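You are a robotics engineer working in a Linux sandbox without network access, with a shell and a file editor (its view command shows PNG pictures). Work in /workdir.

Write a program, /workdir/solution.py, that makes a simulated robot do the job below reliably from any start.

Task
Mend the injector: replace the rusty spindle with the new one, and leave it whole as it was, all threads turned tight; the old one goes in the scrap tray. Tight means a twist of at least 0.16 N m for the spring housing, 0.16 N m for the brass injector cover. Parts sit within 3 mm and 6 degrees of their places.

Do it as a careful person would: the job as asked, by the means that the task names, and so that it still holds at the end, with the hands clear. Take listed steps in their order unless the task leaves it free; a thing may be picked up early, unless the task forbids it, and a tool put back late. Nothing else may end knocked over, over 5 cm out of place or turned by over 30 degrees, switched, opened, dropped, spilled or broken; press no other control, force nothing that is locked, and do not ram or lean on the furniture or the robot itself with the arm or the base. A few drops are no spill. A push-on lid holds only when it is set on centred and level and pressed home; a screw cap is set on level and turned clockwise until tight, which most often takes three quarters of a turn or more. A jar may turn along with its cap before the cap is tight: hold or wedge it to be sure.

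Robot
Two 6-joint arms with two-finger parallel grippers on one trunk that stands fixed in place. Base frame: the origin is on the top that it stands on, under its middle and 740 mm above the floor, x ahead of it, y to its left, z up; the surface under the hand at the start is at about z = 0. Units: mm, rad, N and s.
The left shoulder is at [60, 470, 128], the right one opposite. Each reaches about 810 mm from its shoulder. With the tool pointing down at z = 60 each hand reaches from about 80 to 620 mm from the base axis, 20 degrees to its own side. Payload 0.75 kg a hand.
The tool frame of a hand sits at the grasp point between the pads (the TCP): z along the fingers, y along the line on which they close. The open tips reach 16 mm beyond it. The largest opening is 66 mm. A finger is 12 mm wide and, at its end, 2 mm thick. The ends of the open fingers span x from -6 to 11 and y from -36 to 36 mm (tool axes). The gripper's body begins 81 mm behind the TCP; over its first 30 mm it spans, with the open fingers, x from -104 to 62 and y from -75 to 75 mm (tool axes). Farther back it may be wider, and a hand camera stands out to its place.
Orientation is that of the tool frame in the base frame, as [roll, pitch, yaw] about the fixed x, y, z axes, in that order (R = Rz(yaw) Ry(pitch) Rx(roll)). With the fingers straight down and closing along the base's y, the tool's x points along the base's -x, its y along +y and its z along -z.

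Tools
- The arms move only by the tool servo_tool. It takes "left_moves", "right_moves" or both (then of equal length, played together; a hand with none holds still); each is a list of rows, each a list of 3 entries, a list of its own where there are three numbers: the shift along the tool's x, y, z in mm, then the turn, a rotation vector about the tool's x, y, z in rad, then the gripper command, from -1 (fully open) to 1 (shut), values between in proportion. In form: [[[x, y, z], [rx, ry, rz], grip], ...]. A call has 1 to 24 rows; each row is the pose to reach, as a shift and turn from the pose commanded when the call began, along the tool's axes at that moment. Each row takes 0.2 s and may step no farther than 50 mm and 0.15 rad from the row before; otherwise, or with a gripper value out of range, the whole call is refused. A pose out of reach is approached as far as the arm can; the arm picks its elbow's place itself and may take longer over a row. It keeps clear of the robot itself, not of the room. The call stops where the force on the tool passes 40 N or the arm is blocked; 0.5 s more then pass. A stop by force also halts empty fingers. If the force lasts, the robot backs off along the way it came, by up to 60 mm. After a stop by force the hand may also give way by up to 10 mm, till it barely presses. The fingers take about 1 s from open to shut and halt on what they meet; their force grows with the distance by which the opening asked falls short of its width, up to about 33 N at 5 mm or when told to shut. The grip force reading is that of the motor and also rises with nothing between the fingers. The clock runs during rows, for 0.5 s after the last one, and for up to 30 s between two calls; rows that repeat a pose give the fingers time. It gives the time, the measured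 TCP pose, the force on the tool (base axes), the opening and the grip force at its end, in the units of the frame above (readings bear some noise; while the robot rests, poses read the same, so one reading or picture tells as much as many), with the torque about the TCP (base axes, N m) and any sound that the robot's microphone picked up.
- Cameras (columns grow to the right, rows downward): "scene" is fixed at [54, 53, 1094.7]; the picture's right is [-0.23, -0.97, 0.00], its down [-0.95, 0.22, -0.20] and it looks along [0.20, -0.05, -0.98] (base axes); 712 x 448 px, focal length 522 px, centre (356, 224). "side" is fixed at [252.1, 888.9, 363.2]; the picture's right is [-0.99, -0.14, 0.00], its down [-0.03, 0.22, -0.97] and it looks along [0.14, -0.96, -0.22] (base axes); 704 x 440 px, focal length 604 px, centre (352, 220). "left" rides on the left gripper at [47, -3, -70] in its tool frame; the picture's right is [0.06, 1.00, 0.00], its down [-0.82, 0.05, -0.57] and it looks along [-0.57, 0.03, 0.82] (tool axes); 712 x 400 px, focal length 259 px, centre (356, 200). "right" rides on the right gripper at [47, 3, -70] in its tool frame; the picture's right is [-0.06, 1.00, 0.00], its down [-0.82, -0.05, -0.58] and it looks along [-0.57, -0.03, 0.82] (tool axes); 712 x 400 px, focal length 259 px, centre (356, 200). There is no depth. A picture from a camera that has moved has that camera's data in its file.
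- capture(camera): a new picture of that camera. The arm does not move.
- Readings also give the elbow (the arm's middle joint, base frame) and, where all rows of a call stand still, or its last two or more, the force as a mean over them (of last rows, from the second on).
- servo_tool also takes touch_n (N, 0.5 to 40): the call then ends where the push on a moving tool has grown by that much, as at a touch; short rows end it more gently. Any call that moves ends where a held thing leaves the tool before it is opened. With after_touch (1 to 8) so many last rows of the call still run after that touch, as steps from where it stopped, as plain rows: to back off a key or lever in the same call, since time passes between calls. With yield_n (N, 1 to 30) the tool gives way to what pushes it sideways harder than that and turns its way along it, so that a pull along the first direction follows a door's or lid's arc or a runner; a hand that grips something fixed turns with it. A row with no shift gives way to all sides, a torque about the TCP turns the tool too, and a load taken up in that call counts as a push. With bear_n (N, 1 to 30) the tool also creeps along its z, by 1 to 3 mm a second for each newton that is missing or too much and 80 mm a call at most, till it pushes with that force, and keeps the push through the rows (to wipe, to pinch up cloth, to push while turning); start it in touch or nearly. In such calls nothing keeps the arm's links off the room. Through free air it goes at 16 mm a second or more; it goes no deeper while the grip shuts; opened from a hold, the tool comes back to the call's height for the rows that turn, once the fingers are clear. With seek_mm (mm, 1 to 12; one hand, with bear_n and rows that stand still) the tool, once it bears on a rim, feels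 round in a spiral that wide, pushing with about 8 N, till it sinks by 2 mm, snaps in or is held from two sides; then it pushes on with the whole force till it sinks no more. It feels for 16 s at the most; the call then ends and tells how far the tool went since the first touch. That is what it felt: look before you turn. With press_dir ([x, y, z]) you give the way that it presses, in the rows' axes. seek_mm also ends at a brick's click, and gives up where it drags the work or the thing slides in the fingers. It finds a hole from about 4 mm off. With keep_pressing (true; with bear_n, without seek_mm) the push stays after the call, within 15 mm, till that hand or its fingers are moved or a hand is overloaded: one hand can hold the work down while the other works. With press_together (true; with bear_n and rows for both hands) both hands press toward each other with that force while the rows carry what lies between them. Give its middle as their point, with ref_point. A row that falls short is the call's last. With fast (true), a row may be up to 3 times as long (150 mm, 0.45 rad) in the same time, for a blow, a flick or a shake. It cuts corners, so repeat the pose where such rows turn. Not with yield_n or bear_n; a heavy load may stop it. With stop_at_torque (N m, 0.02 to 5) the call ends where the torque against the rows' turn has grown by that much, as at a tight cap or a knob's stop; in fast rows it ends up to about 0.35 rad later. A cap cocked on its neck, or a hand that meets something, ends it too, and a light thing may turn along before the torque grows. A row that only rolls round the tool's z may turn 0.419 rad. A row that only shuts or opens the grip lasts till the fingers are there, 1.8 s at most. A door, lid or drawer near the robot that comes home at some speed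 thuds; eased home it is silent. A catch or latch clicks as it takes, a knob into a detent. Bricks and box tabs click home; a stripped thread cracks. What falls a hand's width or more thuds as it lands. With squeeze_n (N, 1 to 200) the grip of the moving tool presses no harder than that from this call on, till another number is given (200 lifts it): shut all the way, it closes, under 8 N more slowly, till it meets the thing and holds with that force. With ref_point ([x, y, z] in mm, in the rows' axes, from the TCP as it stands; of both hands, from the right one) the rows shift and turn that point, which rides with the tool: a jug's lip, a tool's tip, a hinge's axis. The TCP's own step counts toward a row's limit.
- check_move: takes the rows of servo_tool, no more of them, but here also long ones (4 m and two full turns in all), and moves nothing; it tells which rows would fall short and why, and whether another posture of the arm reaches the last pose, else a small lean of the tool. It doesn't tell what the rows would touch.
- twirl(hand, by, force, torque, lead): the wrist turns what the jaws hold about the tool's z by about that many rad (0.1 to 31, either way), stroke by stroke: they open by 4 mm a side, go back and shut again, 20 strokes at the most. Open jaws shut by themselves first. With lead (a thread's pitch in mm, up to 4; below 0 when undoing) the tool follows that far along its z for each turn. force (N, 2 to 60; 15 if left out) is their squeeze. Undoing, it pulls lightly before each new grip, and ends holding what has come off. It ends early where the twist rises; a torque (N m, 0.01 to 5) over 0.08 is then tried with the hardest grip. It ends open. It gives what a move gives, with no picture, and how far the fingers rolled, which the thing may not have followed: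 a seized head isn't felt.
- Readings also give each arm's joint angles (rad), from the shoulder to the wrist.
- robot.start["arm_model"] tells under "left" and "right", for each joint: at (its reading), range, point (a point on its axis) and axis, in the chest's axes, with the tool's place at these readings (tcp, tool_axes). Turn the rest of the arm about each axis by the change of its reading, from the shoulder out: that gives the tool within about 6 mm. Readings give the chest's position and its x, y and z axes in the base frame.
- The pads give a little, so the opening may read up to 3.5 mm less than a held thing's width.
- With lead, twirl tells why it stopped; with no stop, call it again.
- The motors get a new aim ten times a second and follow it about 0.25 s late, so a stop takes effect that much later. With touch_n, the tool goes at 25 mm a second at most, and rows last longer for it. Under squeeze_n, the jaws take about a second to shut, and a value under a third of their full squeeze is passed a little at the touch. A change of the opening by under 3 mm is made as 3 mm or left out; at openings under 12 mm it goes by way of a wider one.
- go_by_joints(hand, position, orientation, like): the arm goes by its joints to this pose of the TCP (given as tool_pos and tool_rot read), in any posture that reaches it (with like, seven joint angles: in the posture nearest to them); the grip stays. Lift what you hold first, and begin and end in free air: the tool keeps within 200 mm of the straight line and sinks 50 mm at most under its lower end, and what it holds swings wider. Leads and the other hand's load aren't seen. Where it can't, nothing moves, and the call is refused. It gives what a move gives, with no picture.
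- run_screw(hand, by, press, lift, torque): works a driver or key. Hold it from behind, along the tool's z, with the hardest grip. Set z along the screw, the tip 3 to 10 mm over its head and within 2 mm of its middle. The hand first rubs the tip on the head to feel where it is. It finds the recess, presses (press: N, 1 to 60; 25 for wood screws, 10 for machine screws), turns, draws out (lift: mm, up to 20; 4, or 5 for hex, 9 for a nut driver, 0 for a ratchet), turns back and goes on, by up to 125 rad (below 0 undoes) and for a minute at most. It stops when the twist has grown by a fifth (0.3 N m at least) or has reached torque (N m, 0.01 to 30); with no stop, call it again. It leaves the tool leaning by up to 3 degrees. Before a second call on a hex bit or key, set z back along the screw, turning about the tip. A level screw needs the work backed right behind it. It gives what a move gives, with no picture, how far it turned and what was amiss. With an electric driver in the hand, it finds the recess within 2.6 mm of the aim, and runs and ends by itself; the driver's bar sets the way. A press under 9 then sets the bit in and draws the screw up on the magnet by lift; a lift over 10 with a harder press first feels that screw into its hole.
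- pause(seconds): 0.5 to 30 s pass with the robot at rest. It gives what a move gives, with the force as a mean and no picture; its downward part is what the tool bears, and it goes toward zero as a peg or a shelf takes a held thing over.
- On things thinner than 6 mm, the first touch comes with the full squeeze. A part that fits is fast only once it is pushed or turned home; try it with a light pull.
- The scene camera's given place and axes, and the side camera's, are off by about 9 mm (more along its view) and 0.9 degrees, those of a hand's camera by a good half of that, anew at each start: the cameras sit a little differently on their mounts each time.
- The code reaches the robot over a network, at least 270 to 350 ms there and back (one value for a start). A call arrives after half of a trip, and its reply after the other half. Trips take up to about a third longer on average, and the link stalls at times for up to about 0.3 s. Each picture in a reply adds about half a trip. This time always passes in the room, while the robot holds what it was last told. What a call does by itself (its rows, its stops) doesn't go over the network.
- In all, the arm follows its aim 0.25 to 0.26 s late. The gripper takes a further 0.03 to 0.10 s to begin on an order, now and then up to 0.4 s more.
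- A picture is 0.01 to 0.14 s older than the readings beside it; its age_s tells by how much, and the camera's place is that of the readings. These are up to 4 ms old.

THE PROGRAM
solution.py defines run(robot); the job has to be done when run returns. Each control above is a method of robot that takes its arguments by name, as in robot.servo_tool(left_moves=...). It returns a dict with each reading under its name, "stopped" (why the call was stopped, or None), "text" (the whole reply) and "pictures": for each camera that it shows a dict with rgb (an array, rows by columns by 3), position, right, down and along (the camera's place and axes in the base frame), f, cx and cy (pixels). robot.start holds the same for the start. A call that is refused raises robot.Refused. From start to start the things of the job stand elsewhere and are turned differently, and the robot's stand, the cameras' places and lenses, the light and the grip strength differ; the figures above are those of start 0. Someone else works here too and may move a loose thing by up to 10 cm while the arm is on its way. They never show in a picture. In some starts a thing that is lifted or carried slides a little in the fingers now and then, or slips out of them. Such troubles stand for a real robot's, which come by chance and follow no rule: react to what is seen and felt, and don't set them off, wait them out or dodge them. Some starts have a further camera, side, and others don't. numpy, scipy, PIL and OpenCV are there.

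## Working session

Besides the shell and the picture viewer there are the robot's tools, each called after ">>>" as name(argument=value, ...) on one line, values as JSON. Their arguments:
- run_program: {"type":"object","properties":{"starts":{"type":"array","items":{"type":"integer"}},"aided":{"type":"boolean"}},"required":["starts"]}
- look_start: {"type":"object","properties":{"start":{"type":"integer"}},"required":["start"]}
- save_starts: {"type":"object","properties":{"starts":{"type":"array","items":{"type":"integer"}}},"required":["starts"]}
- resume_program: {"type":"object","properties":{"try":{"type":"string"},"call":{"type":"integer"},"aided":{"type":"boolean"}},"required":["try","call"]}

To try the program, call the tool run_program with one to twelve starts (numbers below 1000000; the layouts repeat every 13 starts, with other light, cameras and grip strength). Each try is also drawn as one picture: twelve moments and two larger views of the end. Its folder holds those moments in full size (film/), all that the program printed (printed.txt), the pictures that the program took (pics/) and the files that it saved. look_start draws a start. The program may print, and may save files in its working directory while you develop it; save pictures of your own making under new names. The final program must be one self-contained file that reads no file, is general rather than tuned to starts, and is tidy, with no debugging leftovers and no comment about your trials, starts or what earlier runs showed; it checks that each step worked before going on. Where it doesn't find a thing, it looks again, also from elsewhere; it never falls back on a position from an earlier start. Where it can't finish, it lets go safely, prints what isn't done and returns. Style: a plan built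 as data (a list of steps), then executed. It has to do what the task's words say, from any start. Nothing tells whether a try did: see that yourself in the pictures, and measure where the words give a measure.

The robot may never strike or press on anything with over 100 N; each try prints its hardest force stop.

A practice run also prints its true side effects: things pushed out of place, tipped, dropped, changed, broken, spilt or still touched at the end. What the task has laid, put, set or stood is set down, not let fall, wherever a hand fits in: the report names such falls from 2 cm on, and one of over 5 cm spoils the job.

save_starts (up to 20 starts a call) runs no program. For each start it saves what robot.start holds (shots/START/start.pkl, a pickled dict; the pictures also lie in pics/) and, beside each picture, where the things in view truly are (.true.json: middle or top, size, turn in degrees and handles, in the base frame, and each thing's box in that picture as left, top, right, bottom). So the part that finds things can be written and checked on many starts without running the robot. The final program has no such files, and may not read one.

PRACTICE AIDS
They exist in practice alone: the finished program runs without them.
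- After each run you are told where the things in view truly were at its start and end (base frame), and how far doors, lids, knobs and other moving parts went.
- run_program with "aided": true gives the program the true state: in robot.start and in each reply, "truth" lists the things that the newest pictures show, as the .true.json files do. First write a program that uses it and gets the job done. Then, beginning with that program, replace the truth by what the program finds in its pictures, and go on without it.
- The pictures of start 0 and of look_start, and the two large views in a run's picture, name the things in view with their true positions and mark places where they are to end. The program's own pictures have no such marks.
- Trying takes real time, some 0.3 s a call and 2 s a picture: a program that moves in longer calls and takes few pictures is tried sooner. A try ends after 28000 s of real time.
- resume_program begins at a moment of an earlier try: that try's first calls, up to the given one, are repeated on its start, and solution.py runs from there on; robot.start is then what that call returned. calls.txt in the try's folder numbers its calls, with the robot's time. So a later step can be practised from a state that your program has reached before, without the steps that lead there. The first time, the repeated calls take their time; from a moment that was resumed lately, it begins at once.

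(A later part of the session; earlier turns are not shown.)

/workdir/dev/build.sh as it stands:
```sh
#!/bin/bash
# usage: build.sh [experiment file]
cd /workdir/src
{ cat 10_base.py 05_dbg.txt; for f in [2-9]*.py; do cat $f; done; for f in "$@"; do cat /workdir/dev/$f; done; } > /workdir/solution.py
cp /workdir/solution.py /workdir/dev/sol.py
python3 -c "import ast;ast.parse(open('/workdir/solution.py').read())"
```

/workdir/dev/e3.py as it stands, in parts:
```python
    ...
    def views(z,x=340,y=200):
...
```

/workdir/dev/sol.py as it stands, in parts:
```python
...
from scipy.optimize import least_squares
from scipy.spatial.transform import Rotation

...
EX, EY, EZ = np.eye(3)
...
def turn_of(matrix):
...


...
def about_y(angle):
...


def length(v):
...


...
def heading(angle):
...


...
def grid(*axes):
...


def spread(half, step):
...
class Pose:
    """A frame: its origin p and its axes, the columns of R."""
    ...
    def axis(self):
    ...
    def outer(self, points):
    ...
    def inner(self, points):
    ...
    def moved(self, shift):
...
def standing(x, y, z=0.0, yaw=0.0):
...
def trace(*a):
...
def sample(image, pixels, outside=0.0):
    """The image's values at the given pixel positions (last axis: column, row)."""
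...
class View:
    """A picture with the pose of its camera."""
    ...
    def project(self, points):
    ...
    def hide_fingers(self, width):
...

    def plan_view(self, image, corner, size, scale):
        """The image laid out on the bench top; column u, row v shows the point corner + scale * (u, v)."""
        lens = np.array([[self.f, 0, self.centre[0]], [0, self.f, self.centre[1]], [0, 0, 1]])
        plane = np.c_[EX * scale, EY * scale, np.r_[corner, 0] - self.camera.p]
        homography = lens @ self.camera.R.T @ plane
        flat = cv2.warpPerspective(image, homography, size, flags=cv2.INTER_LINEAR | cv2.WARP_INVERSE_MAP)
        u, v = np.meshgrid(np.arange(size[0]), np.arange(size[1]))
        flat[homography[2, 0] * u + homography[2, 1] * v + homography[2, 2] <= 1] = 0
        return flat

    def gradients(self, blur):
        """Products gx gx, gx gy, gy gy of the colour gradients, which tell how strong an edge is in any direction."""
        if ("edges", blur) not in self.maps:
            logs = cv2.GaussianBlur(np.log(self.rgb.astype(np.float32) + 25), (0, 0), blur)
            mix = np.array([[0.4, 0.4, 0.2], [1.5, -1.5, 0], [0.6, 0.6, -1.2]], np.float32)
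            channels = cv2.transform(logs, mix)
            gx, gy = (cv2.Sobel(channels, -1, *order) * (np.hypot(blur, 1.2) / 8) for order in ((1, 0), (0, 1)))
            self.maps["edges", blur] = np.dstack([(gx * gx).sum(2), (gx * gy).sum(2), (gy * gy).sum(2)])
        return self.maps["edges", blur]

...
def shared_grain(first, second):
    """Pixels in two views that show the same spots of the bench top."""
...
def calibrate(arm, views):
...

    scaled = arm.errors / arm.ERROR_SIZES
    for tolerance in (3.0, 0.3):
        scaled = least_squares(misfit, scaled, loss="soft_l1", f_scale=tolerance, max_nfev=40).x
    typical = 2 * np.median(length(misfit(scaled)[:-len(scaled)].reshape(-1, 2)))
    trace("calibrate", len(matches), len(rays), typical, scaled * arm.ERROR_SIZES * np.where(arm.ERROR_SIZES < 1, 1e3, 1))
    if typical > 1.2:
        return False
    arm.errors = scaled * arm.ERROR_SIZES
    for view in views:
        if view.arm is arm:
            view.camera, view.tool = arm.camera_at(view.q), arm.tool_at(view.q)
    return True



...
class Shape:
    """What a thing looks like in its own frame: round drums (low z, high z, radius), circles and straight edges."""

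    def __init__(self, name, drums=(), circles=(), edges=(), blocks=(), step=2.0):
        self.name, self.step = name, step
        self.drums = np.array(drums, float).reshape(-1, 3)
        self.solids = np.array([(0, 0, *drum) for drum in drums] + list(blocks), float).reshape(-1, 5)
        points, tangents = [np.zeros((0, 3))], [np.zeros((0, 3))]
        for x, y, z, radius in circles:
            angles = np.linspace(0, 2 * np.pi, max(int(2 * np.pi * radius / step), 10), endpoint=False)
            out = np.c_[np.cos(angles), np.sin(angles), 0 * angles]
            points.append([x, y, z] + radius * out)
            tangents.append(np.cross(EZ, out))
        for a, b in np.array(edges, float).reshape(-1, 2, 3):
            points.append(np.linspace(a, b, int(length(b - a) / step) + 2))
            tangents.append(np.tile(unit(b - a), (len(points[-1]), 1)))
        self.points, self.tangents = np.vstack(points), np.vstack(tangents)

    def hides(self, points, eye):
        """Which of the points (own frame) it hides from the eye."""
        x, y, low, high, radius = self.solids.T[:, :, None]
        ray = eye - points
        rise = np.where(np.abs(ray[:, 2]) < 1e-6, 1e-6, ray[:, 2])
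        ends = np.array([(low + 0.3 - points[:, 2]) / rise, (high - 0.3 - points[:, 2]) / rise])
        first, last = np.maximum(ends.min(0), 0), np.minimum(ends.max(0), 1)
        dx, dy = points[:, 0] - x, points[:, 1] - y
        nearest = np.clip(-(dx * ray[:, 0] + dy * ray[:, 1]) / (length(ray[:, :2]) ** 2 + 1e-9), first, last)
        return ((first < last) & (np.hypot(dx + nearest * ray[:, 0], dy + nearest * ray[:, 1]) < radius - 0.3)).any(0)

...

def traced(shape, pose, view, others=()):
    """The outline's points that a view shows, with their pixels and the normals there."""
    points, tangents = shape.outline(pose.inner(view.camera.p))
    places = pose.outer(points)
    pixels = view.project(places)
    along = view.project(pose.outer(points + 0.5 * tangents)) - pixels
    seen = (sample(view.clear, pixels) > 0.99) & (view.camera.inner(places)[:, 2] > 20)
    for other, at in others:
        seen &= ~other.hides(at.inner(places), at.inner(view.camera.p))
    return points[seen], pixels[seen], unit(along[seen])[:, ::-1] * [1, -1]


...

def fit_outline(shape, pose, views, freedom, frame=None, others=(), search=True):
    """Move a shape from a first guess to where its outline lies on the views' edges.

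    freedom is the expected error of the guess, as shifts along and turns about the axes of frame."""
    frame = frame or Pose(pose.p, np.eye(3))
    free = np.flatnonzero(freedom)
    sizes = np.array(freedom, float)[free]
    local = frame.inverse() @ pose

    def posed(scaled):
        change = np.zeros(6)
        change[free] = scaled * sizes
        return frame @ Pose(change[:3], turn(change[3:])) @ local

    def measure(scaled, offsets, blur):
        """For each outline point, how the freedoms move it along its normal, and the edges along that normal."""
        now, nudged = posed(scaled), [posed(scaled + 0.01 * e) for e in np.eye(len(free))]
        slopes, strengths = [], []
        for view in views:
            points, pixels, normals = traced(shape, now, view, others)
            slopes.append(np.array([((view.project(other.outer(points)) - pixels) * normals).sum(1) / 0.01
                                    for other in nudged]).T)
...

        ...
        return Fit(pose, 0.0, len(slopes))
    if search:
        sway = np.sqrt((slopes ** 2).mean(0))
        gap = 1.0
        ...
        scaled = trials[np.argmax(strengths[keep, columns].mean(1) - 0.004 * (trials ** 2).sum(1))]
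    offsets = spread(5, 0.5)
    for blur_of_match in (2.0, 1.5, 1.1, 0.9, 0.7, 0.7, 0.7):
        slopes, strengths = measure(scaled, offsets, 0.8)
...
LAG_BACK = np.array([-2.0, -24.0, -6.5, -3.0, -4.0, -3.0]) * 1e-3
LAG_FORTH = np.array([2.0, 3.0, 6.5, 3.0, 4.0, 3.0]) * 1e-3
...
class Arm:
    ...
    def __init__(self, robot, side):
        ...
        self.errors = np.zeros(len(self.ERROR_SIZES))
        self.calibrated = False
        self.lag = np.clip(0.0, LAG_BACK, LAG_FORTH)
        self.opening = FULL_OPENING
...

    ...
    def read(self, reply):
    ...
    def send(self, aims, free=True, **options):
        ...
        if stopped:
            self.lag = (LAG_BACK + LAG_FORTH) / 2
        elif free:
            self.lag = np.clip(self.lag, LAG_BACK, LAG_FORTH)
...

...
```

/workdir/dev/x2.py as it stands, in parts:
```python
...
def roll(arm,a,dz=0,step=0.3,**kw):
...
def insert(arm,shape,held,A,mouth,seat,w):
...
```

View /workdir/m0.png

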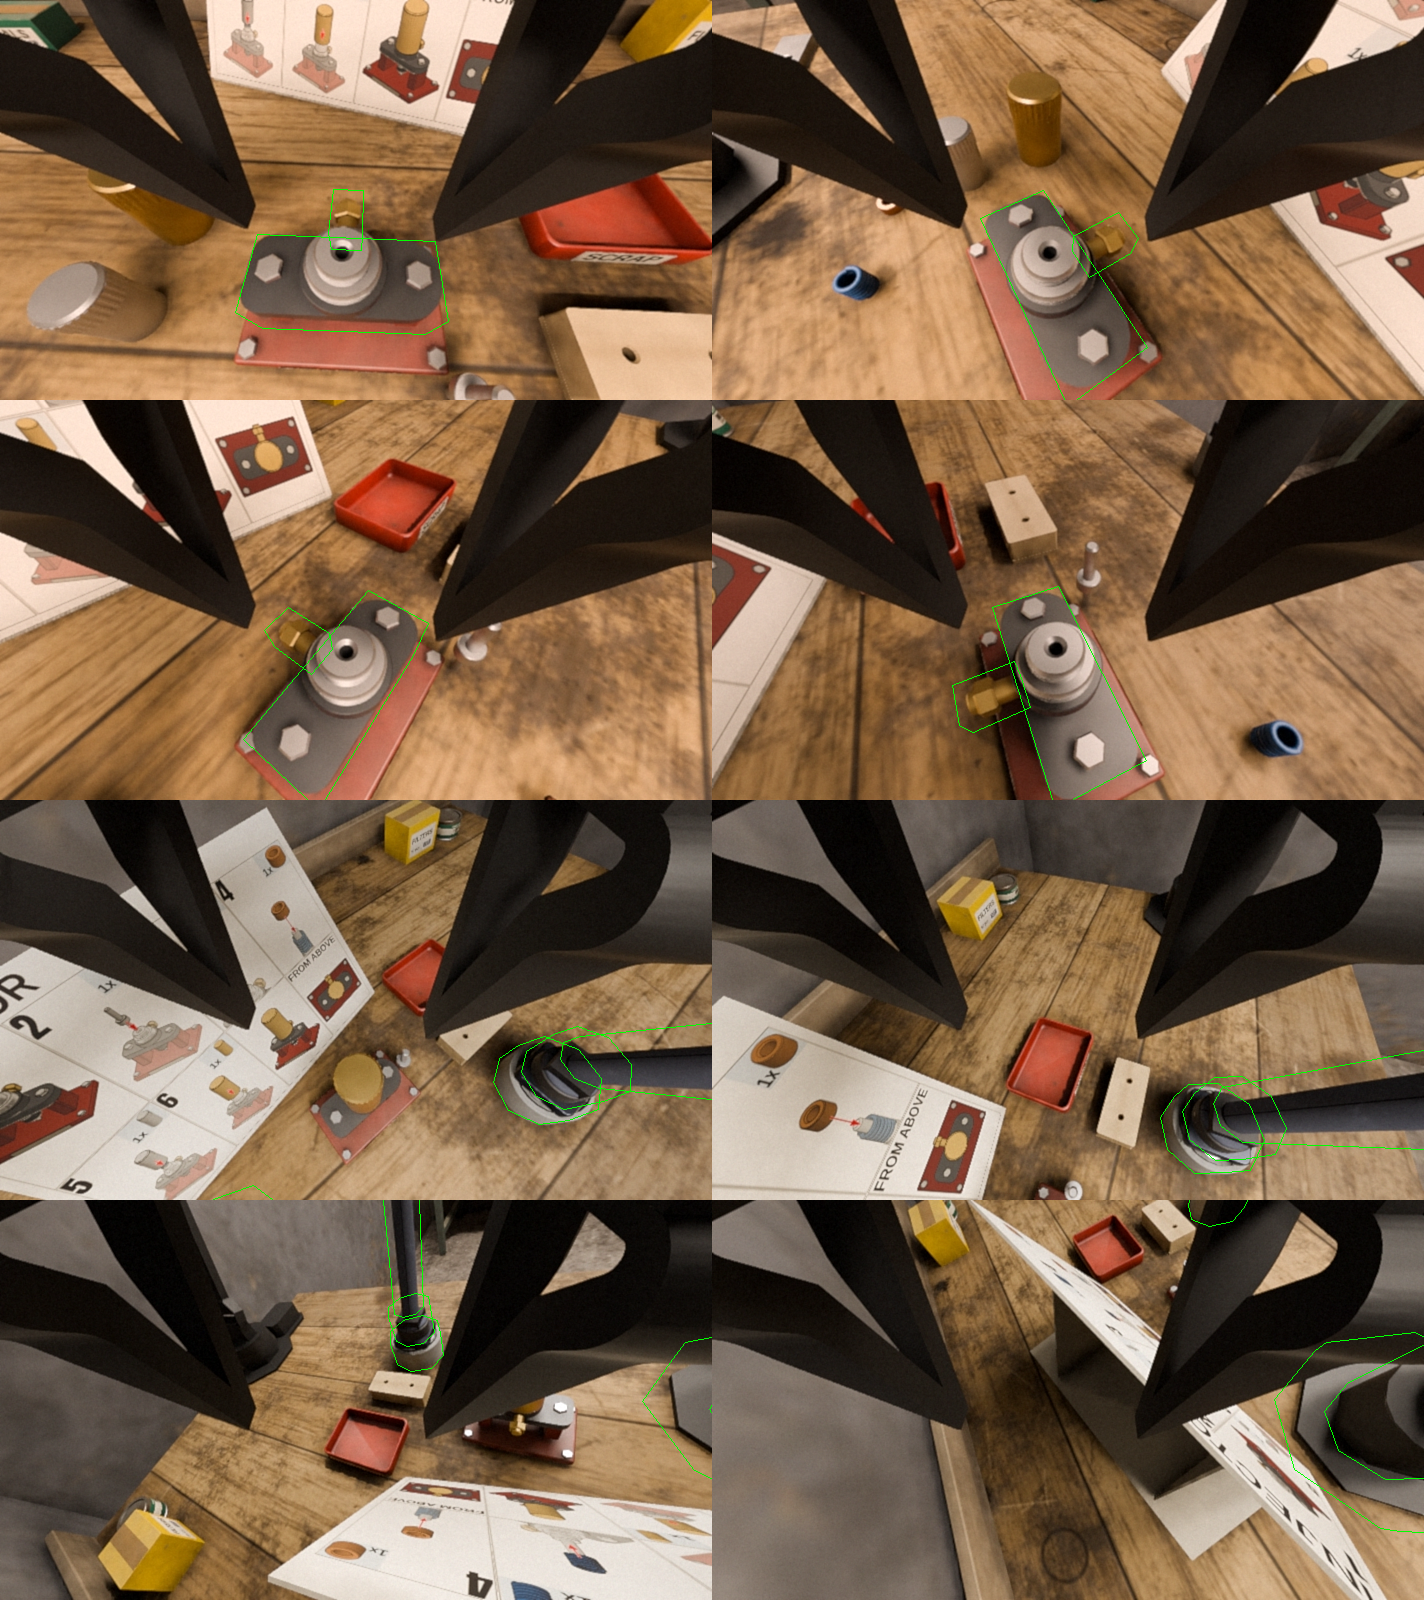

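```bash
cd /workdir; python3 - <<'EOF'
import re
p='src/10_base.py'; s=open(p).read()
s=s.replace("from scipy.spatial.transform import Rotation","from scipy.spatial import ConvexHull\nfrom scipy.spatial.transform import Rotation")
s+='''
def ring(radius, z, x=0.0, y=0.0, count=12):
    return np.array([[x, y, z] + radius * heading(2 * np.pi * k / count) for k in range(count)])


def drum(radius, low, high, x=0.0, y=0.0):
    return np.vstack([ring(radius, low, x, y), ring(radius, high, x, y)])


class Solids:
    """Convex pieces, each given by its corners."""

    def __init__(self, pieces):
        self.pieces = pieces
        faces = [np.unique(ConvexHull(corners).equations.round(4), axis=0) for corners in pieces]
        self.starts = np.cumsum([0] + [len(f) for f in faces[:-1]])
        self.faces = np.vstack(faces)

    def beyond(self, points):
        return points @ self.faces[:, :3].T + self.faces[:, 3]

    def distance(self, points):
        return np.maximum.reduceat(self.beyond(points), self.starts, -1).min(-1)

    def hide(self, points, eye):
        """Which of the points they hide from the eye."""
        near, far = self.beyond(points) + 1, self.beyond(eye) + 1
        crossing = near / np.where(np.abs(near - far) < 1e-6, 1e-6, near - far)
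        enter = np.maximum.reduceat(np.where(far < near + 1e-6, crossing, 0), self.starts, -1)
        leave = np.minimum.reduceat(np.where(far < near + 1e-6, 1, crossing), self.starts, -1)
        return (np.maximum(enter, 0) < np.minimum(leave, 1)).any(-1)

'''
open(p,'w').write(s)
p='src/20_view.py'; s=open(p).read()
s=s.replace('''    def plan_view(self, image, corner, size, scale):
        """The image laid out on the bench top; column u, row v shows the point corner + scale * (u, v)."""''','''    def plan_view(self, image, corner, size, scale, height=0.0):
        """The image laid out on a level plane; column u, row v shows the point corner + scale * (u, v)."""''')
s=s.replace("np.r_[corner, 0] - self.camera.p]","np.r_[corner, height] - self.camera.p]")
s=s.replace('''        u, v = np.meshgrid(np.arange(size[0]), np.arange(size[1]))
''','''        u, v = np.arange(size[0]), np.arange(size[1])[:, None]
''')
s=s.replace('''    def gradients(self, blur):''','''    def uncovered(self, solids):
        """Where the picture shows neither the fingers nor the solids."""
        free = self.clear.copy()
        for corners in solids.pieces:
            if self.camera.inner(corners)[:, 2].min() > 5:
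                cv2.fillConvexPoly(free, cv2.convexHull(np.round(self.project(corners)).astype(np.int32)), 0)
        return free

    def tinted(self, tint):
        """From 0 to 1: how far each pixel differs from the bench's wood in the way of the tint."""
        if tint not in self.maps:
            redness, blueness, low, high = tint
            red, green, blue = np.moveaxis(np.log((self.rgb + np.float32(8)) / (self.arm.wood + 8)), -1, 0)
            amount = (redness * (red - green) + blueness * (blue - green) - low) / (high - low)
            self.maps[tint] = (np.clip(amount, 0, 1) * np.clip(3 * green + 4.5, 0, 1)).astype(np.float32)
        return self.maps[tint]

    def gradients(self, blur):''')
s=s.replace('''    arm.errors = scaled * arm.ERROR_SIZES
''','''    arm.errors = scaled * arm.ERROR_SIZES
    arm.wood = np.median(np.vstack([sample(cv2.blur(views[j].rgb, (15, 15)), b)
                                    for _, j, _, b in matches if views[j].arm is arm]), 0)
''')
open(p,'w').write(s)
p='src/25_fit.py'; s=open(p).read()
s=s.replace("def __init__(self, name, drums=(), circles=(), edges=(), blocks=(), step=2.0):\n        self.name, self.step = name, step","def __init__(self, step, drums=(), circles=(), edges=()):\n        self.step = step")
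s=s.replace("        self.solids = np.array([(0, 0, *drum) for drum in drums] + list(blocks), float).reshape(-1, 5)\n","")
s=s.replace('''            angles = np.linspace(0, 2 * np.pi, max(int(2 * np.pi * radius / step), 10), endpoint=False)
            out = np.c_[np.cos(angles), np.sin(angles), 0 * angles]
''','''            out = ring(1, 0, count=max(int(2 * np.pi * radius / step), 10))
''')
s=s.replace("x, y, low, high, radius = self.solids.T[:, :, None]","low, high, radius = self.drums.T[:, :, None]")
s=s.replace("dx, dy = points[:, 0] - x, points[:, 1] - y","x, y = points[:, 0], points[:, 1]").replace("dx * ray[:, 0] + dy * ray[:, 1]","x * ray[:, 0] + y * ray[:, 1]").replace("np.hypot(dx + nearest * ray[:, 0], dy + nearest","np.hypot(x + nearest * ray[:, 0], y + nearest")
s=s.replace("def traced(shape, pose, view, others=()):","def traced(shape, pose, view, solids):")
s=s.replace('''    for other, at in others:
        seen &= ~other.hides(at.inner(places), at.inner(view.camera.p))
''','''    seen[seen] = ~solids.hide(places[seen], view.camera.p)
''')
s=s.replace("def fit_outline(shape, pose, views, freedom, frame=None, others=(), search=True):","def fit_outline(shape, pose, views, solids, frame, freedom, rounds=7):")
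s=s.replace("    frame = frame or Pose(pose.p, np.eye(3))\n","")
s=s.replace("traced(shape, now, view, others)","traced(shape, now, view, solids)")
a=s.index("    if search:\n"); b=s.index("    offsets = spread(5, 0.5)")
body=''.join(l[4:]+'\n' for l in s[a:b].split('\n')[1:-1])
s=s[:a]+body+s[b:]
s=s.replace("for blur_of_match in (2.0, 1.5, 1.1, 0.9, 0.7, 0.7, 0.7):","for slack in np.maximum(np.geomspace(2.0, 0.5, rounds), 0.7):").replace("blur_of_match","slack")
open(p,'w').write(s)
p='src/30_arm.py'; s=open(p).read()
s=s.replace("        self.calibrated = False\n","        self.wood = None\n")
s=s.replace("            self.lag = (LAG_BACK + LAG_FORTH) / 2\n","            self.lag = np.zeros(6)\n")
s=s.replace("self.lag = np.clip(0.0, LAG_BACK, LAG_FORTH)","self.lag = np.zeros(6)")
open(p,'w').write(s)
EOF
cat > src/40_things.py <<'EOF'

# ---------------------------------------------------------------- the things

# Tints: weights of redness and blueness against the bench's wood, and the range over which the tint sets in.
PALE, LIGHT_WOOD, BLUE = (-1, 1, 0.3, 0.48), (-1, 1, 0.2, 0.34), (-1, 1, 0.75, 1.0)
RED, RUST, BRASS, BRONZE = (1, 0, 0.3, 0.45), (1, 0, 0.08, 0.22), (0, -1, 0.1, 0.35), (1, -1, 0.1, 0.3)


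def rectangle(a, b, z, cut):
    """The four edges of a level rectangle with half sides a and b, without its corners."""
    return ([((cut - a, side * b, z), (a - cut, side * b, z)) for side in (1, -1)]
            + [((side * a, cut - b, z), (side * a, b - cut, z)) for side in (1, -1)])


def yawed(pose, count, span=2 * np.pi):
    return [standing(0, 0, yaw=span * k / count) @ pose for k in range(count)]


@dataclass(eq=False)
class Thing:
    """Its outline, its convex pieces, the points (core) that show its tint, and the ways it rests at the origin."""
    name: str
    shape: Shape
    pieces: list
    tint: tuple
    core: np.ndarray
    rests: list
    cell: float
    height: float

    def middle(self, pose):
        return pose.outer([0, 0, self.height / 2])


class Part(Thing):
    """A round part of the injector, with its foot at the origin.

    seat is the foot's height when the part is in place and mouth the height where it starts to go on.  The pad
    point of the tool takes it at the first of two heights when it stands, at the second when it lies.  It lies
    with its middle at the height lying[0], tipped by the angle lying[1]."""

    def __init__(self, name, drums, rims, tint, seat, mouth, pad, holds, lying, threaded=False):
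        height, widest = max(z for z, _ in rims), max(radius for _, _, radius in drums)
        core = [[0, 0, z] for low, high, _ in drums for z in np.linspace(low, high, 3)]
        core += [point for _, high, radius in drums if radius > 6 for point in ring(0.75 * radius, high, count=5)]
        tipped = about_y(-lying[1])
        super().__init__(name, Shape(widest / 11, drums, [(0, 0, z, radius) for z, radius in rims]),
                         [drum(radius, low, high) for low, high, radius in drums], tint, np.array(core),
                         [standing(0, 0)] + yawed(Pose(lying[0] * EZ - tipped[:, 2] * height / 2, tipped), 24),
                         2.5, height)
        self.seat, self.mouth, self.pad, self.holds, self.threaded = seat, mouth, np.array(pad), holds, threaded

    def diameter(self, z):
        return 2 * max(radius for low, high, radius in self.shape.drums if low <= z <= high)

    def balls(self):
        return np.array([(0, 0, z, radius) for low, high, radius in self.shape.drums
                         for z in np.linspace(low, high, 4)])


STAND = Thing(
    "injector",
    Shape(2.5, [(61, 72, 23.6), (74, 82, 20.1), (84, 90.5, 13.8)],
          [(0, 0, 93.8, 5.6), (0, 0, 90.4, 3.3), (0, 0, 92.4, 13.7), (0, 0, 82, 20), (0, 0, 73.5, 20.2)]
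          + [(x, 0, 66, 7) for x in (-42, 42)] + [(x, y, 14, 5.4) for x in (-62, 62) for y in (-37, 37)],
          rectangle(70, 44.6, 10, 4) + rectangle(56, 23.1, 61, 17)),
    [grid((-70, 70), (-45, 45), (0, 14)), grid((-56, 56), (-23, 23), (0, 66)), grid((-9, 9), (-50, 50), (52, 70)),
     drum(23.6, 60, 73), drum(20, 70, 84), drum(13.8, 80, 94)],
    RUST, grid((-50, -20, 20, 50), (-37, 37), [10]), yawed(standing(0, 0), 24, np.pi), 4.0, 94)
TRAY = Thing(
    "scrap tray", Shape(3, edges=rectangle(64.5, 49.5, 27, 10)),
    [grid((x - 3, x + 3), (-50, 50), (0, 28)) for x in (-62, 62)]
    + [grid((-65, 65), (y - 3, y + 3), (0, 28)) for y in (-47, 47)] + [grid((-65, 65), (-50, 50), (0, 4))],
    RED, grid((-52, 0, 52), (-37, 0, 37), [15]), yawed(standing(0, 0), 24, np.pi), 4.0, 28)
BLOCK = Thing(
    "spindle block", Shape(3, circles=[(x, 0, 30, 4) for x in (-25, 25)], edges=rectangle(55, 25, 29.5, 3)),
    [grid((-55, 55), (-25, 25), (0, 30))],
    LIGHT_WOOD, grid((-48, -12, 12, 48), (-18, 18), [30]), yawed(standing(0, 0), 24, np.pi), 4.0, 30)
LEAFLET = Thing(
    "leaflet",
    Shape(8, edges=[((-210, y, z), (210, y, z)) for y, z in ((-96, 4), (57, 265))]
          + [((x, -96, 4), (x, 57, 265)) for x in (-210, 210)]),
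    [np.array([(x, y, z) for x in (-210, 210) for y, z in ((-98, 0), (55, 266), (62, 266), (97, 0))])],
    PALE, np.array([(x, -96 + 153 * k, 265 * k) for x in (-195, -100, 0, 100, 195) for k in (0.06, 0.35, 0.65, 0.94)]),
    yawed(standing(0, 0), 90), 8.0, 265)
TRAY_FLOOR = 4.0
THREAD_LENGTH, THREAD_TURNS = 5.0, 3.0

WIDE_PAD, TIP_PAD = (0, 0, 3), (3, 0, 11.5)
COVER = Part("brass injector cover", [(1, 56, 23.9), (56, 77, 24.2)], [(1, 23.9), (77, 24), (80, 21.7)],
             BRASS, 74, 148, WIDE_PAD, (61, 48), (24, np.pi / 2), threaded=True)
HOUSING = Part("spring housing", [(1.5, 61, 18.1), (61, 64, 15.6)], [(1.5, 18), (61, 18.2), (64, 15.6)],
               PALE, 84, 141, WIDE_PAD, (47, 38), (18, np.pi / 2), threaded=True)
COLLAR = Part("bronze spring collar", [(0.8, 9.4, 10.6)], [(0.8, 10.5), (10, 10.6), (9.2, 5.4)],
              BRONZE, 130, 139, TIP_PAD, (7, 5.5), (10.6, np.pi / 2))
SPRING = Part("blue pressure spring", [(1.6, 22.8, 9.7)], [(1.6, 9.6), (23.4, 9.7), (22.6, 6.1)],
              BLUE, 105, 139, TIP_PAD, (12.5, 12.5), (9.7, np.pi / 2))
RUSTY_SPINDLE, NEW_SPINDLE = (
    Part(name, [(1, 30, 3), (30.5, 40.5, 10), (40.5, 73, 4.9)],
         [(1, 2.8), (30.5, 10), (40.5, 10), (41, 4.9), (73, 4.9), (75, 3.3)],
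         tint, 64, 94, TIP_PAD, (54, 37), (10.4, 1.728))
    for name, tint in (("rusty spindle", RUST), ("new spindle", PALE)))

# The robot's own trunk and arm bases.
ROBOT_PIECES = [drum(60, 0, 60), drum(48, 60, 120), np.vstack([ring(36, 120), ring(36, 640, x=-200)])] + [
    piece for y in (470, -470) for piece in (drum(120, 0, 25, 60, y), drum(70, 0, 170, 60, y))]

EOF
cat > src/50_find.py <<'EOF'

# ---------------------------------------------------------------- finding things

SEEN = 0.45


def is_upright(pose):
    return pose.axis[2] > 0.9


def fit_resting(thing, pose, views, solids, slack, rounds=7):
    """Fit a thing that rests near the given pose, within about slack mm."""
    size = length(thing.shape.points - [0, 0, thing.height / 2]).max()
    yaw = 0 if isinstance(thing, Part) and is_upright(pose) else slack / size
    return fit_outline(thing.shape, pose, views, solids, Pose(thing.middle(pose), np.eye(3)),
                       [slack, slack, 0.7, 0, 0, yaw], rounds)


def tint_shown(thing, pose, views, solids):
    """The share of the thing's core that has its tint in the views."""
    places = pose.outer(thing.core)
    shown = weight = 0.0
    for view in views:
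        pixels = view.project(places)
        free = sample(view.clear, pixels) * ~solids.hide(places, view.camera.p)
        shown, weight = shown + free @ sample(view.tinted(thing.tint), pixels), weight + free.sum()
    return shown / (weight + 1)


def tinted_poses(thing, views, solids, centre, radius, count):
    """Resting poses around a centre where the views agree best on the thing's tint."""
    size, corner = (int(2 * radius / thing.cell),) * 2, np.asarray(centre[:2], float) - radius
    images = [np.dstack([view.tinted(thing.tint), np.ones_like(view.clear)]) * view.uncovered(solids)[..., None]
              for view in views]
    layers, found = {}, []
    for rest in thing.rests:
        score = 0
        for x, y, z in np.round(rest.outer(thing.core) / thing.cell).astype(int):
            if z not in layers:
                total = sum(view.plan_view(image, corner, size, thing.cell, z * thing.cell)
                            for view, image in zip(views, images))
                layers[z] = total[..., 0] / (total[..., 1] + 0.5)
            score = score + np.roll(layers[z], (-y, -x), (0, 1)) / len(thing.core)
        score = cv2.blur(score, (3, 3))
        score -= cv2.blur(score, (31, 31))
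        peaks = np.argwhere((score == cv2.dilate(score, np.ones((7, 7)))) & (score > 0.04))
        found += [(score[v, u], rest.moved(np.r_[corner + thing.cell * np.array([u, v]), 0])) for v, u in peaks]
    chosen = []
    for _, pose in sorted(found, key=lambda item: -item[0]):
        alike = [other for other in chosen if length(thing.middle(pose) - thing.middle(other)) < 8 * thing.cell]
        if len(alike) < 6 and all(length(turn_of(pose.R @ other.R.T)) > 0.4 for other in alike):
            chosen.append(pose)
        if len(chosen) == count:
            break
    return chosen


def search(thing, views, solids, centre, radius):
    """The pose in which the views show a thing within about a radius of a centre, or None."""
    def merit(fit):
        return (fit.support * fit.extent / (fit.extent + 40)
                * min(1.0, 0.4 + 3 * tint_shown(thing, fit.pose, views, solids)))

    fits = []
    for pose in tinted_poses(thing, views, solids, centre, radius, 24):
        clearest = sorted(views, key=lambda view: -len(traced(thing.shape, pose, view, solids)[0])
                          / length(view.camera.p - pose.p))
        fits.append(fit_resting(thing, pose, clearest[:4], solids, 1.5 * thing.cell, rounds=3))
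    fits = [fit_resting(thing, fit.pose, views, solids, thing.cell) for fit in sorted(fits, key=merit)[-3:]]
    best = max(fits, key=merit, default=None)
    trace("search", thing.name, [(thing.middle(f.pose).round(), round(f.support, 2), round(merit(f), 2)) for f in fits])
    return best.pose if best and merit(best) > 0.4 else None


def bare_places(views, centre, radius=400, cell=2.0):
    """Points around a centre with bare bench all round them: only there do two views show the same grain."""
    size, corner = (int(2 * radius / cell),) * 2, np.asarray(centre[:2], float) - radius
    grains = []
    for view in views:
        grey = np.log(cv2.cvtColor(view.rgb, cv2.COLOR_RGB2GRAY) + np.float32(20))
        flat = view.plan_view(cv2.GaussianBlur(grey, (0, 0), 0.7), corner, size, cell)
        grain = cv2.GaussianBlur(flat, (0, 0), 1.0) - cv2.GaussianBlur(flat, (0, 0), 4.0)
        usable = cv2.erode(view.plan_view(view.clear, corner, size, cell), np.ones((15, 15)))
        grains.append((view.camera.p, grain, usable / np.sqrt(cv2.blur(grain * grain, (13, 13)) + 1e-5)))
    agreement = np.zeros(size, np.float32)
    for (eye_a, grain_a, weight_a), (eye_b, grain_b, weight_b) in itertools.combinations(grains, 2):
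        if length(eye_a - eye_b) > 80:
            agreement = np.maximum(agreement, cv2.blur(grain_a * grain_b, (13, 13)) * weight_a * weight_b)
    room = cv2.distanceTransform(cv2.medianBlur((agreement > 0.75).astype(np.uint8), 7), cv2.DIST_L2, 5) * cell
    rows, columns = np.nonzero(room[::5, ::5] > 35)
    return np.c_[corner + 5 * cell * np.c_[columns, rows], np.zeros(len(rows))], room[::5, ::5][rows, columns]

EOF
dev/build.sh; cat > dev/t0.py <<'EOF'
import sys,pickle,time,numpy as np,cv2
sys.path.insert(0,'/workdir/dev')
from sol import *
class A: pass
def woodof(V):
    c=[]
    for a,b in zip(V,V[1:]+V[:1]):
        pa,pb=shared_grain(a,b)
        if len(pa): c.append(sample(cv2.blur(a.rgb,(15,15)),pa))
    return np.median(np.vstack(c),0)
def mkview(d):
    rgb=d['rgb'] if d['rgb'].ndim==3 else cv2.imdecode(d['rgb'],1)
    v=View(dict(rgb=rgb,f=d['f'],cx=rgb.shape[1]/2,cy=rgb.shape[0]/2),Pose(*d['cam']))
    v.tool=Pose(*d['tool']); v.hide_fingers(d['w']); v.tag=d['tag']; v.truth=d['truth']; v.w=d['w']; v.q=d['q']
    return v
def load(run,sel=None):
    D=pickle.load(open(f'/workdir/runs/{run}/views.pkl','rb'))
    V=[mkview(d) for d in (D if sel is None else [D[i] for i in sel])]
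    a=A(); a.wood=woodof([mkview(d) for d in D[:11]])
    for v in V: v.arm=a
    return V
NOTHING=Solids([drum(1,-900,-890)])
def crop(view,items,centre,half=60,sc=4,flip=True):
    c=np.round(view.project(np.array(centre,float))).astype(int)
    M=np.array([[sc,0,-(c[0]-half)*sc],[0,sc,-(c[1]-half)*sc]],float)
    im=cv2.warpAffine(view.rgb[...,::-1].copy(),M,(int(2*half*sc),int(2*half*sc)),flags=cv2.INTER_CUBIC)
    for k,(s,p) in enumerate(items):
        _,px,_=traced(getattr(s,'shape',s),p,view,NOTHING)
        for u in px@M[:,:2].T+M[:,2]: cv2.circle(im,(int(round(u[0])),int(round(u[1]))),1,[(0,255,0),(255,0,255),(255,255,0),(0,0,255)][k%4],-1)
    return im[::-1,::-1].copy() if flip else im
def sheet(ims,cols,out='/workdir/m0.png'):
    ims=list(ims)
    while len(ims)%cols: ims.append(np.zeros_like(ims[0]))
    cv2.imwrite(out,np.vstack([np.hstack(ims[i:i+cols]) for i in range(0,len(ims),cols)]))
def label(im,t):
    cv2.putText(im,str(t),(4,14),0,0.45,(0,255,255),1); return im
EOF
cat > dev/t8.py <<'EOF'
from t0 import *
ims=[]
for s in map(int,sys.argv[1:]):
    run=f'012_start{s}'; V=load(run)[:11]; T={}
    for v in V: T.update(v.truth)
    poses={}; t0=time.time(); print('==',s)
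    def sol(): return Solids(ROBOT_PIECES+[p.outer(c) for t,p in poses.items() for c in t.pieces])
    for th in (LEAFLET,TRAY,STAND,BLOCK,NEW_SPINDLE):
        p=search(th,V,sol(),(300,100),500)
        nm={'injector':'brass injector cover'}.get(th.name,th.name)
        print('     truth',T[nm]['centre'],T[nm]['yaw'],T[nm]['tilt'],None if p is None else (np.degrees(np.arctan2(p.R[1,0],p.R[0,0])).round(),p.axis),round(time.time()-t0,1))
        if p is not None: poses[th]=p
        if th is STAND: poses[COVER]=p.moved([0,0,74])
    P,room=bare_places(V,poses[STAND].p); print(len(P),time.time()-t0)
    c=poses[STAND].p[:2]-400
    st=np.array([np.where(v.plan_view(v.clear,c,(400,400),2.0)[...,None]>.99,v.plan_view(v.rgb,c,(400,400),2.0),np.nan) for v in V])
    im=np.nan_to_num(np.nanmedian(st,0)).astype(np.uint8)[...,::-1].copy()
    for p in P: cv2.circle(im,tuple(((p[:2]-c)/2).astype(int).tolist()),1,(0,255,0),-1)
    for th,p in poses.items():
        for k in th.pieces: cv2.polylines(im,[cv2.convexHull(((p.outer(k)[:,:2]-c)/2).astype(np.int32))],True,(255,0,0),1)
    ims.append(label(np.ascontiguousarray(im.transpose(1,0,2)[::-1,::-1]),s))
sheet(ims,4)
EOF
cd dev; python3 t8.py 1 2 3 4 5 6 7 8 9 10 11 12 2>&1 | grep -v -i warn | sed 's/array//g; s/np.float64//g'
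```

```text
== 1
search leaflet [(([-64., 226., 129.]), 0.32, 0.27), (([471., 177., 133.]), 0.55, 0.53), (([447., 285., 134.]), 0.89, 0.85)]
     truth [450.0, 304.0, 133.0] -76.0 0 ((-78.0), ([0., 0., 1.])) 1.4
search scrap tray [(([289., -18.,  15.]), 0.55, 0.54), (([289., -18.,  15.]), 0.55, 0.54), (([319., -36.,  12.]), 0.89, 0.87)]
     truth [330.0, -20.0, 14.0] -90.0 0 ((88.0), ([0., 0., 1.])) 1.9
search injector [(([235., 232.,  47.]), 0.29, 0.29), (([259., 214.,  46.]), 0.28, 0.28), (([235., 189.,  47.]), 0.53, 0.53)]
     truth [240.0, 200.0, 114.0] -90.0 0 ((88.0), ([0., 0., 1.])) 3.2
search spindle block [(([ 587., -324.,   14.]), 0.45, 0.42), (([198., -44.,  16.]), 0.47, 0.45), (([199., -11.,  16.]), 0.9, 0.86)]
     truth [210.0, 0.0, 15.0] -90.0 0 ((88.0), ([0., 0., 1.])) 3.8
search new spindle [(([ 598., -322.,    9.]), 0.37, 0.36), (([ 598., -335.,   10.]), 0.4, 0.39), (([261., 113.,  38.]), 0.68, 0.67)]
  im=np.nan_to_num(np.nanmedian(st,0)).astype(np.uint8)[...,::-1].copy()
     truth [268.0, 126.0, 38.0] -62.0 0 ((0.0), ([0., 0., 1.])) 5.2
2317 5.231243133544922
== 2
search leaflet [(([-180., -157.,  132.]), 0.33, 0.27), (([459., 181., 132.]), 0.59, 0.56), (([441., 290., 133.]), 0.88, 0.85)]
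     truth [436.0, 284.0, 133.0] -82.0 0 ((-81.0), ([0., 0., 1.])) 1.1
search scrap tray [(([225.,  -2.,  14.]), 0.6, 0.57), (([225.,  -2.,  14.]), 0.6, 0.57), (([241., -16.,  13.]), 0.88, 0.85)]
     truth [230.0, -20.0, 14.0] -90.0 0 ((91.0), ([0., 0., 1.])) 1.7
search injector [(([147., 204.,  47.]), 0.21, 0.21), (([173., 227.,  47.]), 0.26, 0.25), (([147., 202.,  47.]), 0.49, 0.48)]
     truth [140.0, 200.0, 114.0] -90.0 0 ((91.0), ([0., 0., 1.])) 3.0
search spindle block [(([119.,  36.,  16.]), 0.49, 0.46), (([120., -32.,  16.]), 0.49, 0.46), (([119.,   2.,  16.]), 0.87, 0.82)]
     truth [110.0, 0.0, 15.0] -90.0 0 ((91.0), ([0., 0., 1.])) 3.6
search new spindle [(([ 520., -395.,   12.]), 0.42, 0.41), (([387.,  75.,  10.]), 0.4, 0.39), (([117., 125.,  37.]), 0.64, 0.62)]
     truth [109.0, 123.0, 38.0] 124.0 0 ((0.0), ([0., 0., 1.])) 5.0
1676 5.067548036575317
== 3
search leaflet [(([-188.,  112.,  132.]), 0.67, np.float32(0.47)), (([345., 152., 134.]), 0.52, 0.51), (([376., 256., 134.]), 0.78, 0.76)]
     truth [386.0, 277.0, 133.0] -105.0 0 ((-107.0), ([0., 0., 1.])) 1.2
search scrap tray [(([196., -70.,  16.]), 0.6, 0.58), (([211., -87.,  14.]), 0.89, 0.86), (([211., -87.,  14.]), 0.89, 0.85)]
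     truth [230.0, -70.0, 14.0] -90.0 0 ((88.0), ([0., 0., 1.])) 1.8
search injector [(([130., 221.,  47.]), 0.27, np.float32(0.23)), (([126., 141.,  47.]), 0.26, 0.25), (([126., 138.,  47.]), 0.55, 0.54)]
     truth [140.0, 150.0, 114.0] -90.0 0 ((88.0), ([0., 0., 1.])) 3.1
search spindle block [(([ 89., -93.,  16.]), 0.5, 0.48), (([ 91., -28.,  16.]), 0.5, 0.48), (([ 90., -61.,  16.]), 0.91, 0.86)]
     truth [110.0, -50.0, 15.0] -90.0 0 ((88.0), ([0., 0., 1.])) 3.8
search new spindle [(([258., 183.,  10.]), 0.35, 0.34), (([260., 190.,   9.]), 0.35, 0.34), (([140.,  59.,  38.]), 0.69, 0.67)]
     truth [156.0, 72.0, 38.0] 33.0 0 ((0.0), ([0., 0., 1.])) 5.1
1711 5.200448751449585
== 4
search leaflet [(([339., 187., 133.]), 0.57, 0.55), (([293., 397., 133.]), 0.68, 0.64), (([316., 292., 133.]), 0.85, 0.82)]
     truth [320.0, 292.0, 133.0] -78.0 0 ((-78.0), ([0., 0., 1.])) 1.3
search scrap tray [(([213., -33.,  13.]), 0.49, 0.47), (([214.,  -4.,  14.]), 0.55, 0.53), (([230., -19.,  13.]), 0.84, 0.81)]
     truth [230.0, -20.0, 14.0] -90.0 0 ((90.0), ([0., 0., 1.])) 1.9
search injector [(([162., 221.,  47.]), 0.25, 0.24), (([139., 245.,  46.]), 0.29, 0.29), (([138., 200.,  47.]), 0.48, 0.47)]
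     truth [140.0, 200.0, 114.0] -90.0 0 ((90.0), ([0., 0., 1.])) 3.3
search spindle block [(([108.,  34.,  16.]), 0.46, 0.44), (([108., -33.,  16.]), 0.45, 0.43), (([108.,  -0.,  16.]), 0.83, 0.8)]
     truth [110.0, 0.0, 15.0] -90.0 0 ((90.0), ([0., 0., 1.])) 4.0
search new spindle [(([304.,  79.,  37.]), 0.27, 0.25), (([252., 180.,   9.]), 0.43, 0.41), (([140., 123.,  37.]), 0.66, 0.64)]
     truth [142.0, 124.0, 38.0] -27.0 0 ((0.0), ([0., 0., 1.])) 5.3
1390 5.392006874084473
== 5
search leaflet [(([-64.,  39., 131.]), 0.34, 0.3), (([501., 182., 133.]), 0.52, 0.49), (([479., 290., 134.]), 0.88, 0.84)]
     truth [478.0, 310.0, 133.0] -77.0 0 ((-79.0), ([0., 0., 1.])) 1.2
search scrap tray [(([324.,  18.,  11.]), 0.37, 0.36), (([307., -19.,  12.]), 0.53, 0.52), (([323., -35.,  10.]), 0.86, 0.83)]
     truth [330.0, -20.0, 14.0] -90.0 0 ((88.0), ([0., 0., 1.])) 1.7
search injector [(([240., 234.,  47.]), 0.25, 0.25), (([506., 118.,  47.]), 0.89, np.float32(0.22)), (([240., 189.,  47.]), 0.5, 0.49)]
     truth [240.0, 200.0, 114.0] -90.0 0 ((88.0), ([0., 0., 1.])) 2.9
search spindle block [(([514.,  94.,  16.]), 0.56, 0.37), (([128.,  85.,  15.]), 0.44, 0.42), (([140.,  54.,  15.]), 0.85, 0.81)]
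     truth [144.0, 61.0, 15.0] -68.0 0 ((110.0), ([0., 0., 1.])) 3.5
search new spindle [(([ 594., -327.,    9.]), 0.27, 0.26), (([ 586., -315.,    9.]), 0.38, np.float32(0.25)), (([169.,  62.,  37.]), 0.58, 0.57)]
     truth [173.0, 71.0, 38.0] -168.0 0 ((0.0), ([0., 0., 1.])) 4.7
2305 4.7911694049835205
== 6
search leaflet [(([660., 169., 134.]), 0.23, 0.22), (([556.,  71., 133.]), 0.58, 0.55), (([546., 178., 133.]), 0.85, 0.81)]
     truth [552.0, 183.0, 133.0] -85.0 0 ((-85.0), ([0., 0., 1.])) 1.2
search scrap tray [(([333.,  58.,  13.]), 0.41, 0.4), (([324.,  32.,  14.]), 0.46, 0.44), (([309.,  50.,  11.]), 0.78, 0.76)]
     truth [315.0, 52.0, 14.0] 72.0 0 ((71.0), ([0., 0., 1.])) 1.7
search injector [(([319.,  42.,  46.]), 0.3, 0.29), (([236., 131.,  47.]), 0.23, 0.23), (([236., 198.,  46.]), 0.45, 0.44)]
     truth [240.0, 200.0, 114.0] -90.0 0 ((90.0), ([0., 0., 1.])) 3.1
search spindle block [(([141., -29.,  16.]), 0.42, 0.4), (([121.,  34.,  16.]), 0.42, 0.4), (([131.,   1.,  17.]), 0.83, 0.79)]
     truth [136.0, 2.0, 15.0] -72.0 0 ((108.0), ([0., 0., 1.])) 3.7
search new spindle [(([474.,  -5.,  10.]), 0.32, 0.3), (([ 601., -340.,   11.]), 0.29, 0.28), (([ 586., -387.,   10.]), 0.38, 0.37)]
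     truth [96.0, -139.0, 10.0] 114.0 99 None 5.0
2631 5.031113862991333
== 7
search leaflet [(([466., 275., 132.]), 0.58, 0.55), (([477.,  57., 132.]), 0.62, 0.6), (([471., 168., 133.]), 0.88, 0.85)]
     truth [470.0, 165.0, 133.0] -87.0 0 ((-87.0), ([0., 0., 1.])) 1.2
search scrap tray [(([217.,  -4.,  14.]), 0.59, 0.56), (([233., -18.,  13.]), 0.9, 0.86), (([233., -19.,  13.]), 0.9, 0.86)]
     truth [230.0, -20.0, 14.0] -90.0 0 ((90.0), ([0., 0., 1.])) 1.7
search injector [(([141., 204.,  47.]), 0.24, 0.24), (([165., 224.,  47.]), 0.28, 0.28), (([141., 201.,  47.]), 0.49, 0.49)]
     truth [140.0, 200.0, 114.0] -90.0 0 ((90.0), ([0., 0., 1.])) 3.1
search spindle block [(([112.,  35.,  16.]), 0.47, 0.45), (([113., -32.,  16.]), 0.49, 0.47), (([113.,   1.,  16.]), 0.87, 0.83)]
     truth [110.0, 0.0, 15.0] -90.0 0 ((90.0), ([0., 0., 1.])) 3.7
search new spindle [(([388.,  69.,  10.]), 0.39, 0.37), (([384., 160.,   9.]), 0.38, 0.36), (([390.,  42.,  10.]), 0.35, 0.33)]
     truth [191.0, 186.0, 38.0] 100.0 0 None 5.2
2148 5.2117555141448975
== 8
search leaflet [(([-107., -176.,  131.]), 0.3, 0.26), (([403., 175., 131.]), 0.57, 0.55), (([411., 285., 133.]), 0.87, 0.85)]
     truth [408.0, 287.0, 133.0] -95.0 0 ((-95.0), ([0., 0., 1.])) 1.3
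search scrap tray [(([268.,  -7.,  12.]), 0.54, 0.52), (([284., -22.,  12.]), 0.89, 0.86), (([284., -22.,  11.]), 0.9, 0.87)]
     truth [280.0, -20.0, 14.0] -90.0 0 ((90.0), ([0., 0., 1.])) 1.9
search injector [(([220., 223.,  47.]), 0.24, 0.23), (([194., 244.,  47.]), 0.32, 0.32), (([194., 199.,  46.]), 0.56, 0.55)]
     truth [190.0, 200.0, 114.0] -90.0 0 ((90.0), ([0., 0., 1.])) 3.3
search spindle block [(([355., 104.,  13.]), 0.39, 0.34), (([94., 99., 16.]), 0.52, 0.49), (([101.,  66.,  16.]), 0.87, 0.83)]
     truth [97.0, 66.0, 15.0] -78.0 0 ((101.0), ([0., 0., 1.])) 4.0
search new spindle [(([306.,  90.,  10.]), 0.38, 0.37), (([ 558., -304.,   10.]), 0.43, 0.42), (([137.,  43.,  37.]), 0.61, 0.6)]
     truth [134.0, 44.0, 38.0] 53.0 0 ((0.0), ([0., 0., 1.])) 5.4
1635 5.465669393539429
== 9
search leaflet [(([480., 188., 132.]), 0.56, 0.54), (([440., 402., 132.]), 0.63, 0.6), (([459., 297., 133.]), 0.9, 0.86)]
     truth [454.0, 294.0, 133.0] -79.0 0 ((-79.0), ([0., 0., 1.])) 1.2
search scrap tray [(([339., -60.,  11.]), 0.44, 0.42), (([322.,  -3.,  12.]), 0.53, 0.51), (([339., -19.,  10.]), 0.88, 0.86)]
     truth [330.0, -20.0, 14.0] -90.0 0 ((90.0), ([0., 0., 1.])) 1.8
search injector [(([271., 227.,  46.]), 0.24, 0.24), (([270., 226.,  47.]), 0.24, 0.24), (([247., 202.,  47.]), 0.5, 0.5)]
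     truth [240.0, 200.0, 114.0] -90.0 0 ((90.0), ([0., 0., 1.])) 3.2
search spindle block [(([439., 102.,  14.]), 0.4, 0.37), (([439., 101.,  14.]), 0.44, 0.4), (([116.,  91.,  16.]), 0.82, 0.78)]
     truth [109.0, 89.0, 15.0] -96.0 0 ((84.0), ([0., 0., 1.])) 3.8
search new spindle [(([414.,  78.,   9.]), 0.43, 0.41), (([413.,  80.,  10.]), 0.46, 0.45), (([142.,  47.,  38.]), 0.6, 0.59)]
     truth [134.0, 45.0, 38.0] -152.0 0 ((0.0), ([0., 0., 1.])) 5.3
1951 5.325591087341309
== 10
search leaflet [(([542.,  13., 133.]), 0.48, 0.46), (([537.,  72., 133.]), 0.59, 0.56), (([524., 183., 133.]), 0.87, 0.83)]
     truth [531.0, 187.0, 133.0] -83.0 0 ((-84.0), ([0., 0., 1.])) 1.2
search scrap tray [(([256.,  -8.,  13.]), 0.58, 0.56), (([274., -23.,  12.]), 0.88, 0.85), (([274., -23.,  12.]), 0.88, 0.85)]
     truth [280.0, -20.0, 14.0] -90.0 0 ((89.0), ([0., 0., 1.])) 1.8
search injector [(([203., 214.,  47.]), 0.18, 0.18), (([183., 239.,  47.]), 0.23, 0.23), (([184., 198.,  47.]), 0.48, 0.48)]
     truth [190.0, 200.0, 114.0] -90.0 0 ((89.0), ([0., 0., 1.])) 3.1
search spindle block [(([153.,  31.,  16.]), 0.46, 0.44), (([153., -35.,  16.]), 0.46, 0.44), (([153.,  -2.,  16.]), 0.88, 0.84)]
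     truth [160.0, 0.0, 15.0] -90.0 0 ((90.0), ([0., 0., 1.])) 3.8
search new spindle [(([ 543., -383.,   10.]), 0.36, 0.35), (([ 539., -387.,   10.]), 0.39, 0.38), (([178., 274.,  38.]), 0.68, 0.67)]
     truth [184.0, 276.0, 38.0] 72.0 0 ((0.0), ([0., 0., 1.])) 5.1
2495 5.120229959487915
== 11
search leaflet [(([482., 195., 133.]), 0.52, 0.5), (([455., 408., 133.]), 0.63, 0.6), (([468., 302., 134.]), 0.89, 0.86)]
     truth [465.0, 301.0, 133.0] -83.0 0 ((-83.0), ([0., 0., 1.])) 1.3
search scrap tray [(([318.,  -2.,  15.]), 0.52, 0.51), (([354., -33.,  13.]), 0.47, 0.46), (([338., -20.,  11.]), 0.87, 0.84)]
     truth [330.0, -20.0, 14.0] -90.0 0 ((90.0), ([0., 0., 1.])) 1.8
search injector [(([177., 204.,  47.]), 0.19, 0.19), (([241., 204.,  47.]), 0.21, 0.21), (([245., 201.,  46.]), 0.48, 0.47)]
     truth [240.0, 200.0, 114.0] -90.0 0 ((90.0), ([0., 0., 1.])) 3.2
search spindle block [(([439., 109.,  15.]), 0.44, 0.4), (([439., 109.,  14.]), 0.46, 0.42), (([201., -46.,  16.]), 0.82, 0.78)]
     truth [194.0, -47.0, 15.0] -99.0 0 ((81.0), ([0., 0., 1.])) 3.9
search new spindle [(([247.,  70.,  11.]), 0.53, 0.52), (([248.,  67.,   9.]), 0.47, 0.47), (([247.,  70.,  11.]), 0.52, 0.52)]
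     truth [242.0, 69.0, 10.0] 172.0 99 ((83.0), ([ 0.13,  0.98, -0.16])) 5.4
2044 5.480555534362793
== 12
search leaflet [(([694.,  80., 132.]), 0.51, 0.48), (([665., 180., 132.]), 0.57, 0.54), (([635., 283., 133.]), 0.88, 0.83)]
     truth [633.0, 289.0, 133.0] -74.0 0 ((-74.0), ([0., 0., 1.])) 1.2
search scrap tray [(([414.,  -8.,  15.]), 0.5, 0.48), (([415.,  -8.,  14.]), 0.5, 0.48), (([434., -25.,  10.]), 0.88, 0.85)]
     truth [430.0, -20.0, 14.0] -90.0 0 ((90.0), ([0., 0., 1.])) 1.8
search injector [(([344., 202.,  47.]), 0.23, 0.23), (([343., 198.,  47.]), 0.27, 0.27), (([344., 197.,  47.]), 0.55, 0.54)]
     truth [340.0, 200.0, 114.0] -90.0 0 ((90.0), ([0., 0., 1.])) 3.3
search spindle block [(([254.,  74.,  16.]), 0.46, 0.44), (([627.,  84.,  13.]), 0.4, 0.36), (([247.,  41.,  16.]), 0.89, 0.86)]
     truth [244.0, 43.0, 15.0] -102.0 0 ((77.0), ([0., 0., 1.])) 3.9
search new spindle [(([ 691., -392.,   10.]), 0.48, 0.46), (([149.,  53.,  10.]), 0.47, 0.46), (([148.,  54.,  11.]), 0.55, 0.54)]
     truth [146.0, 56.0, 10.0] -104.0 98 ((168.0), ([-0.97,  0.2 , -0.16])) 5.3
3254 5.385813236236572
```

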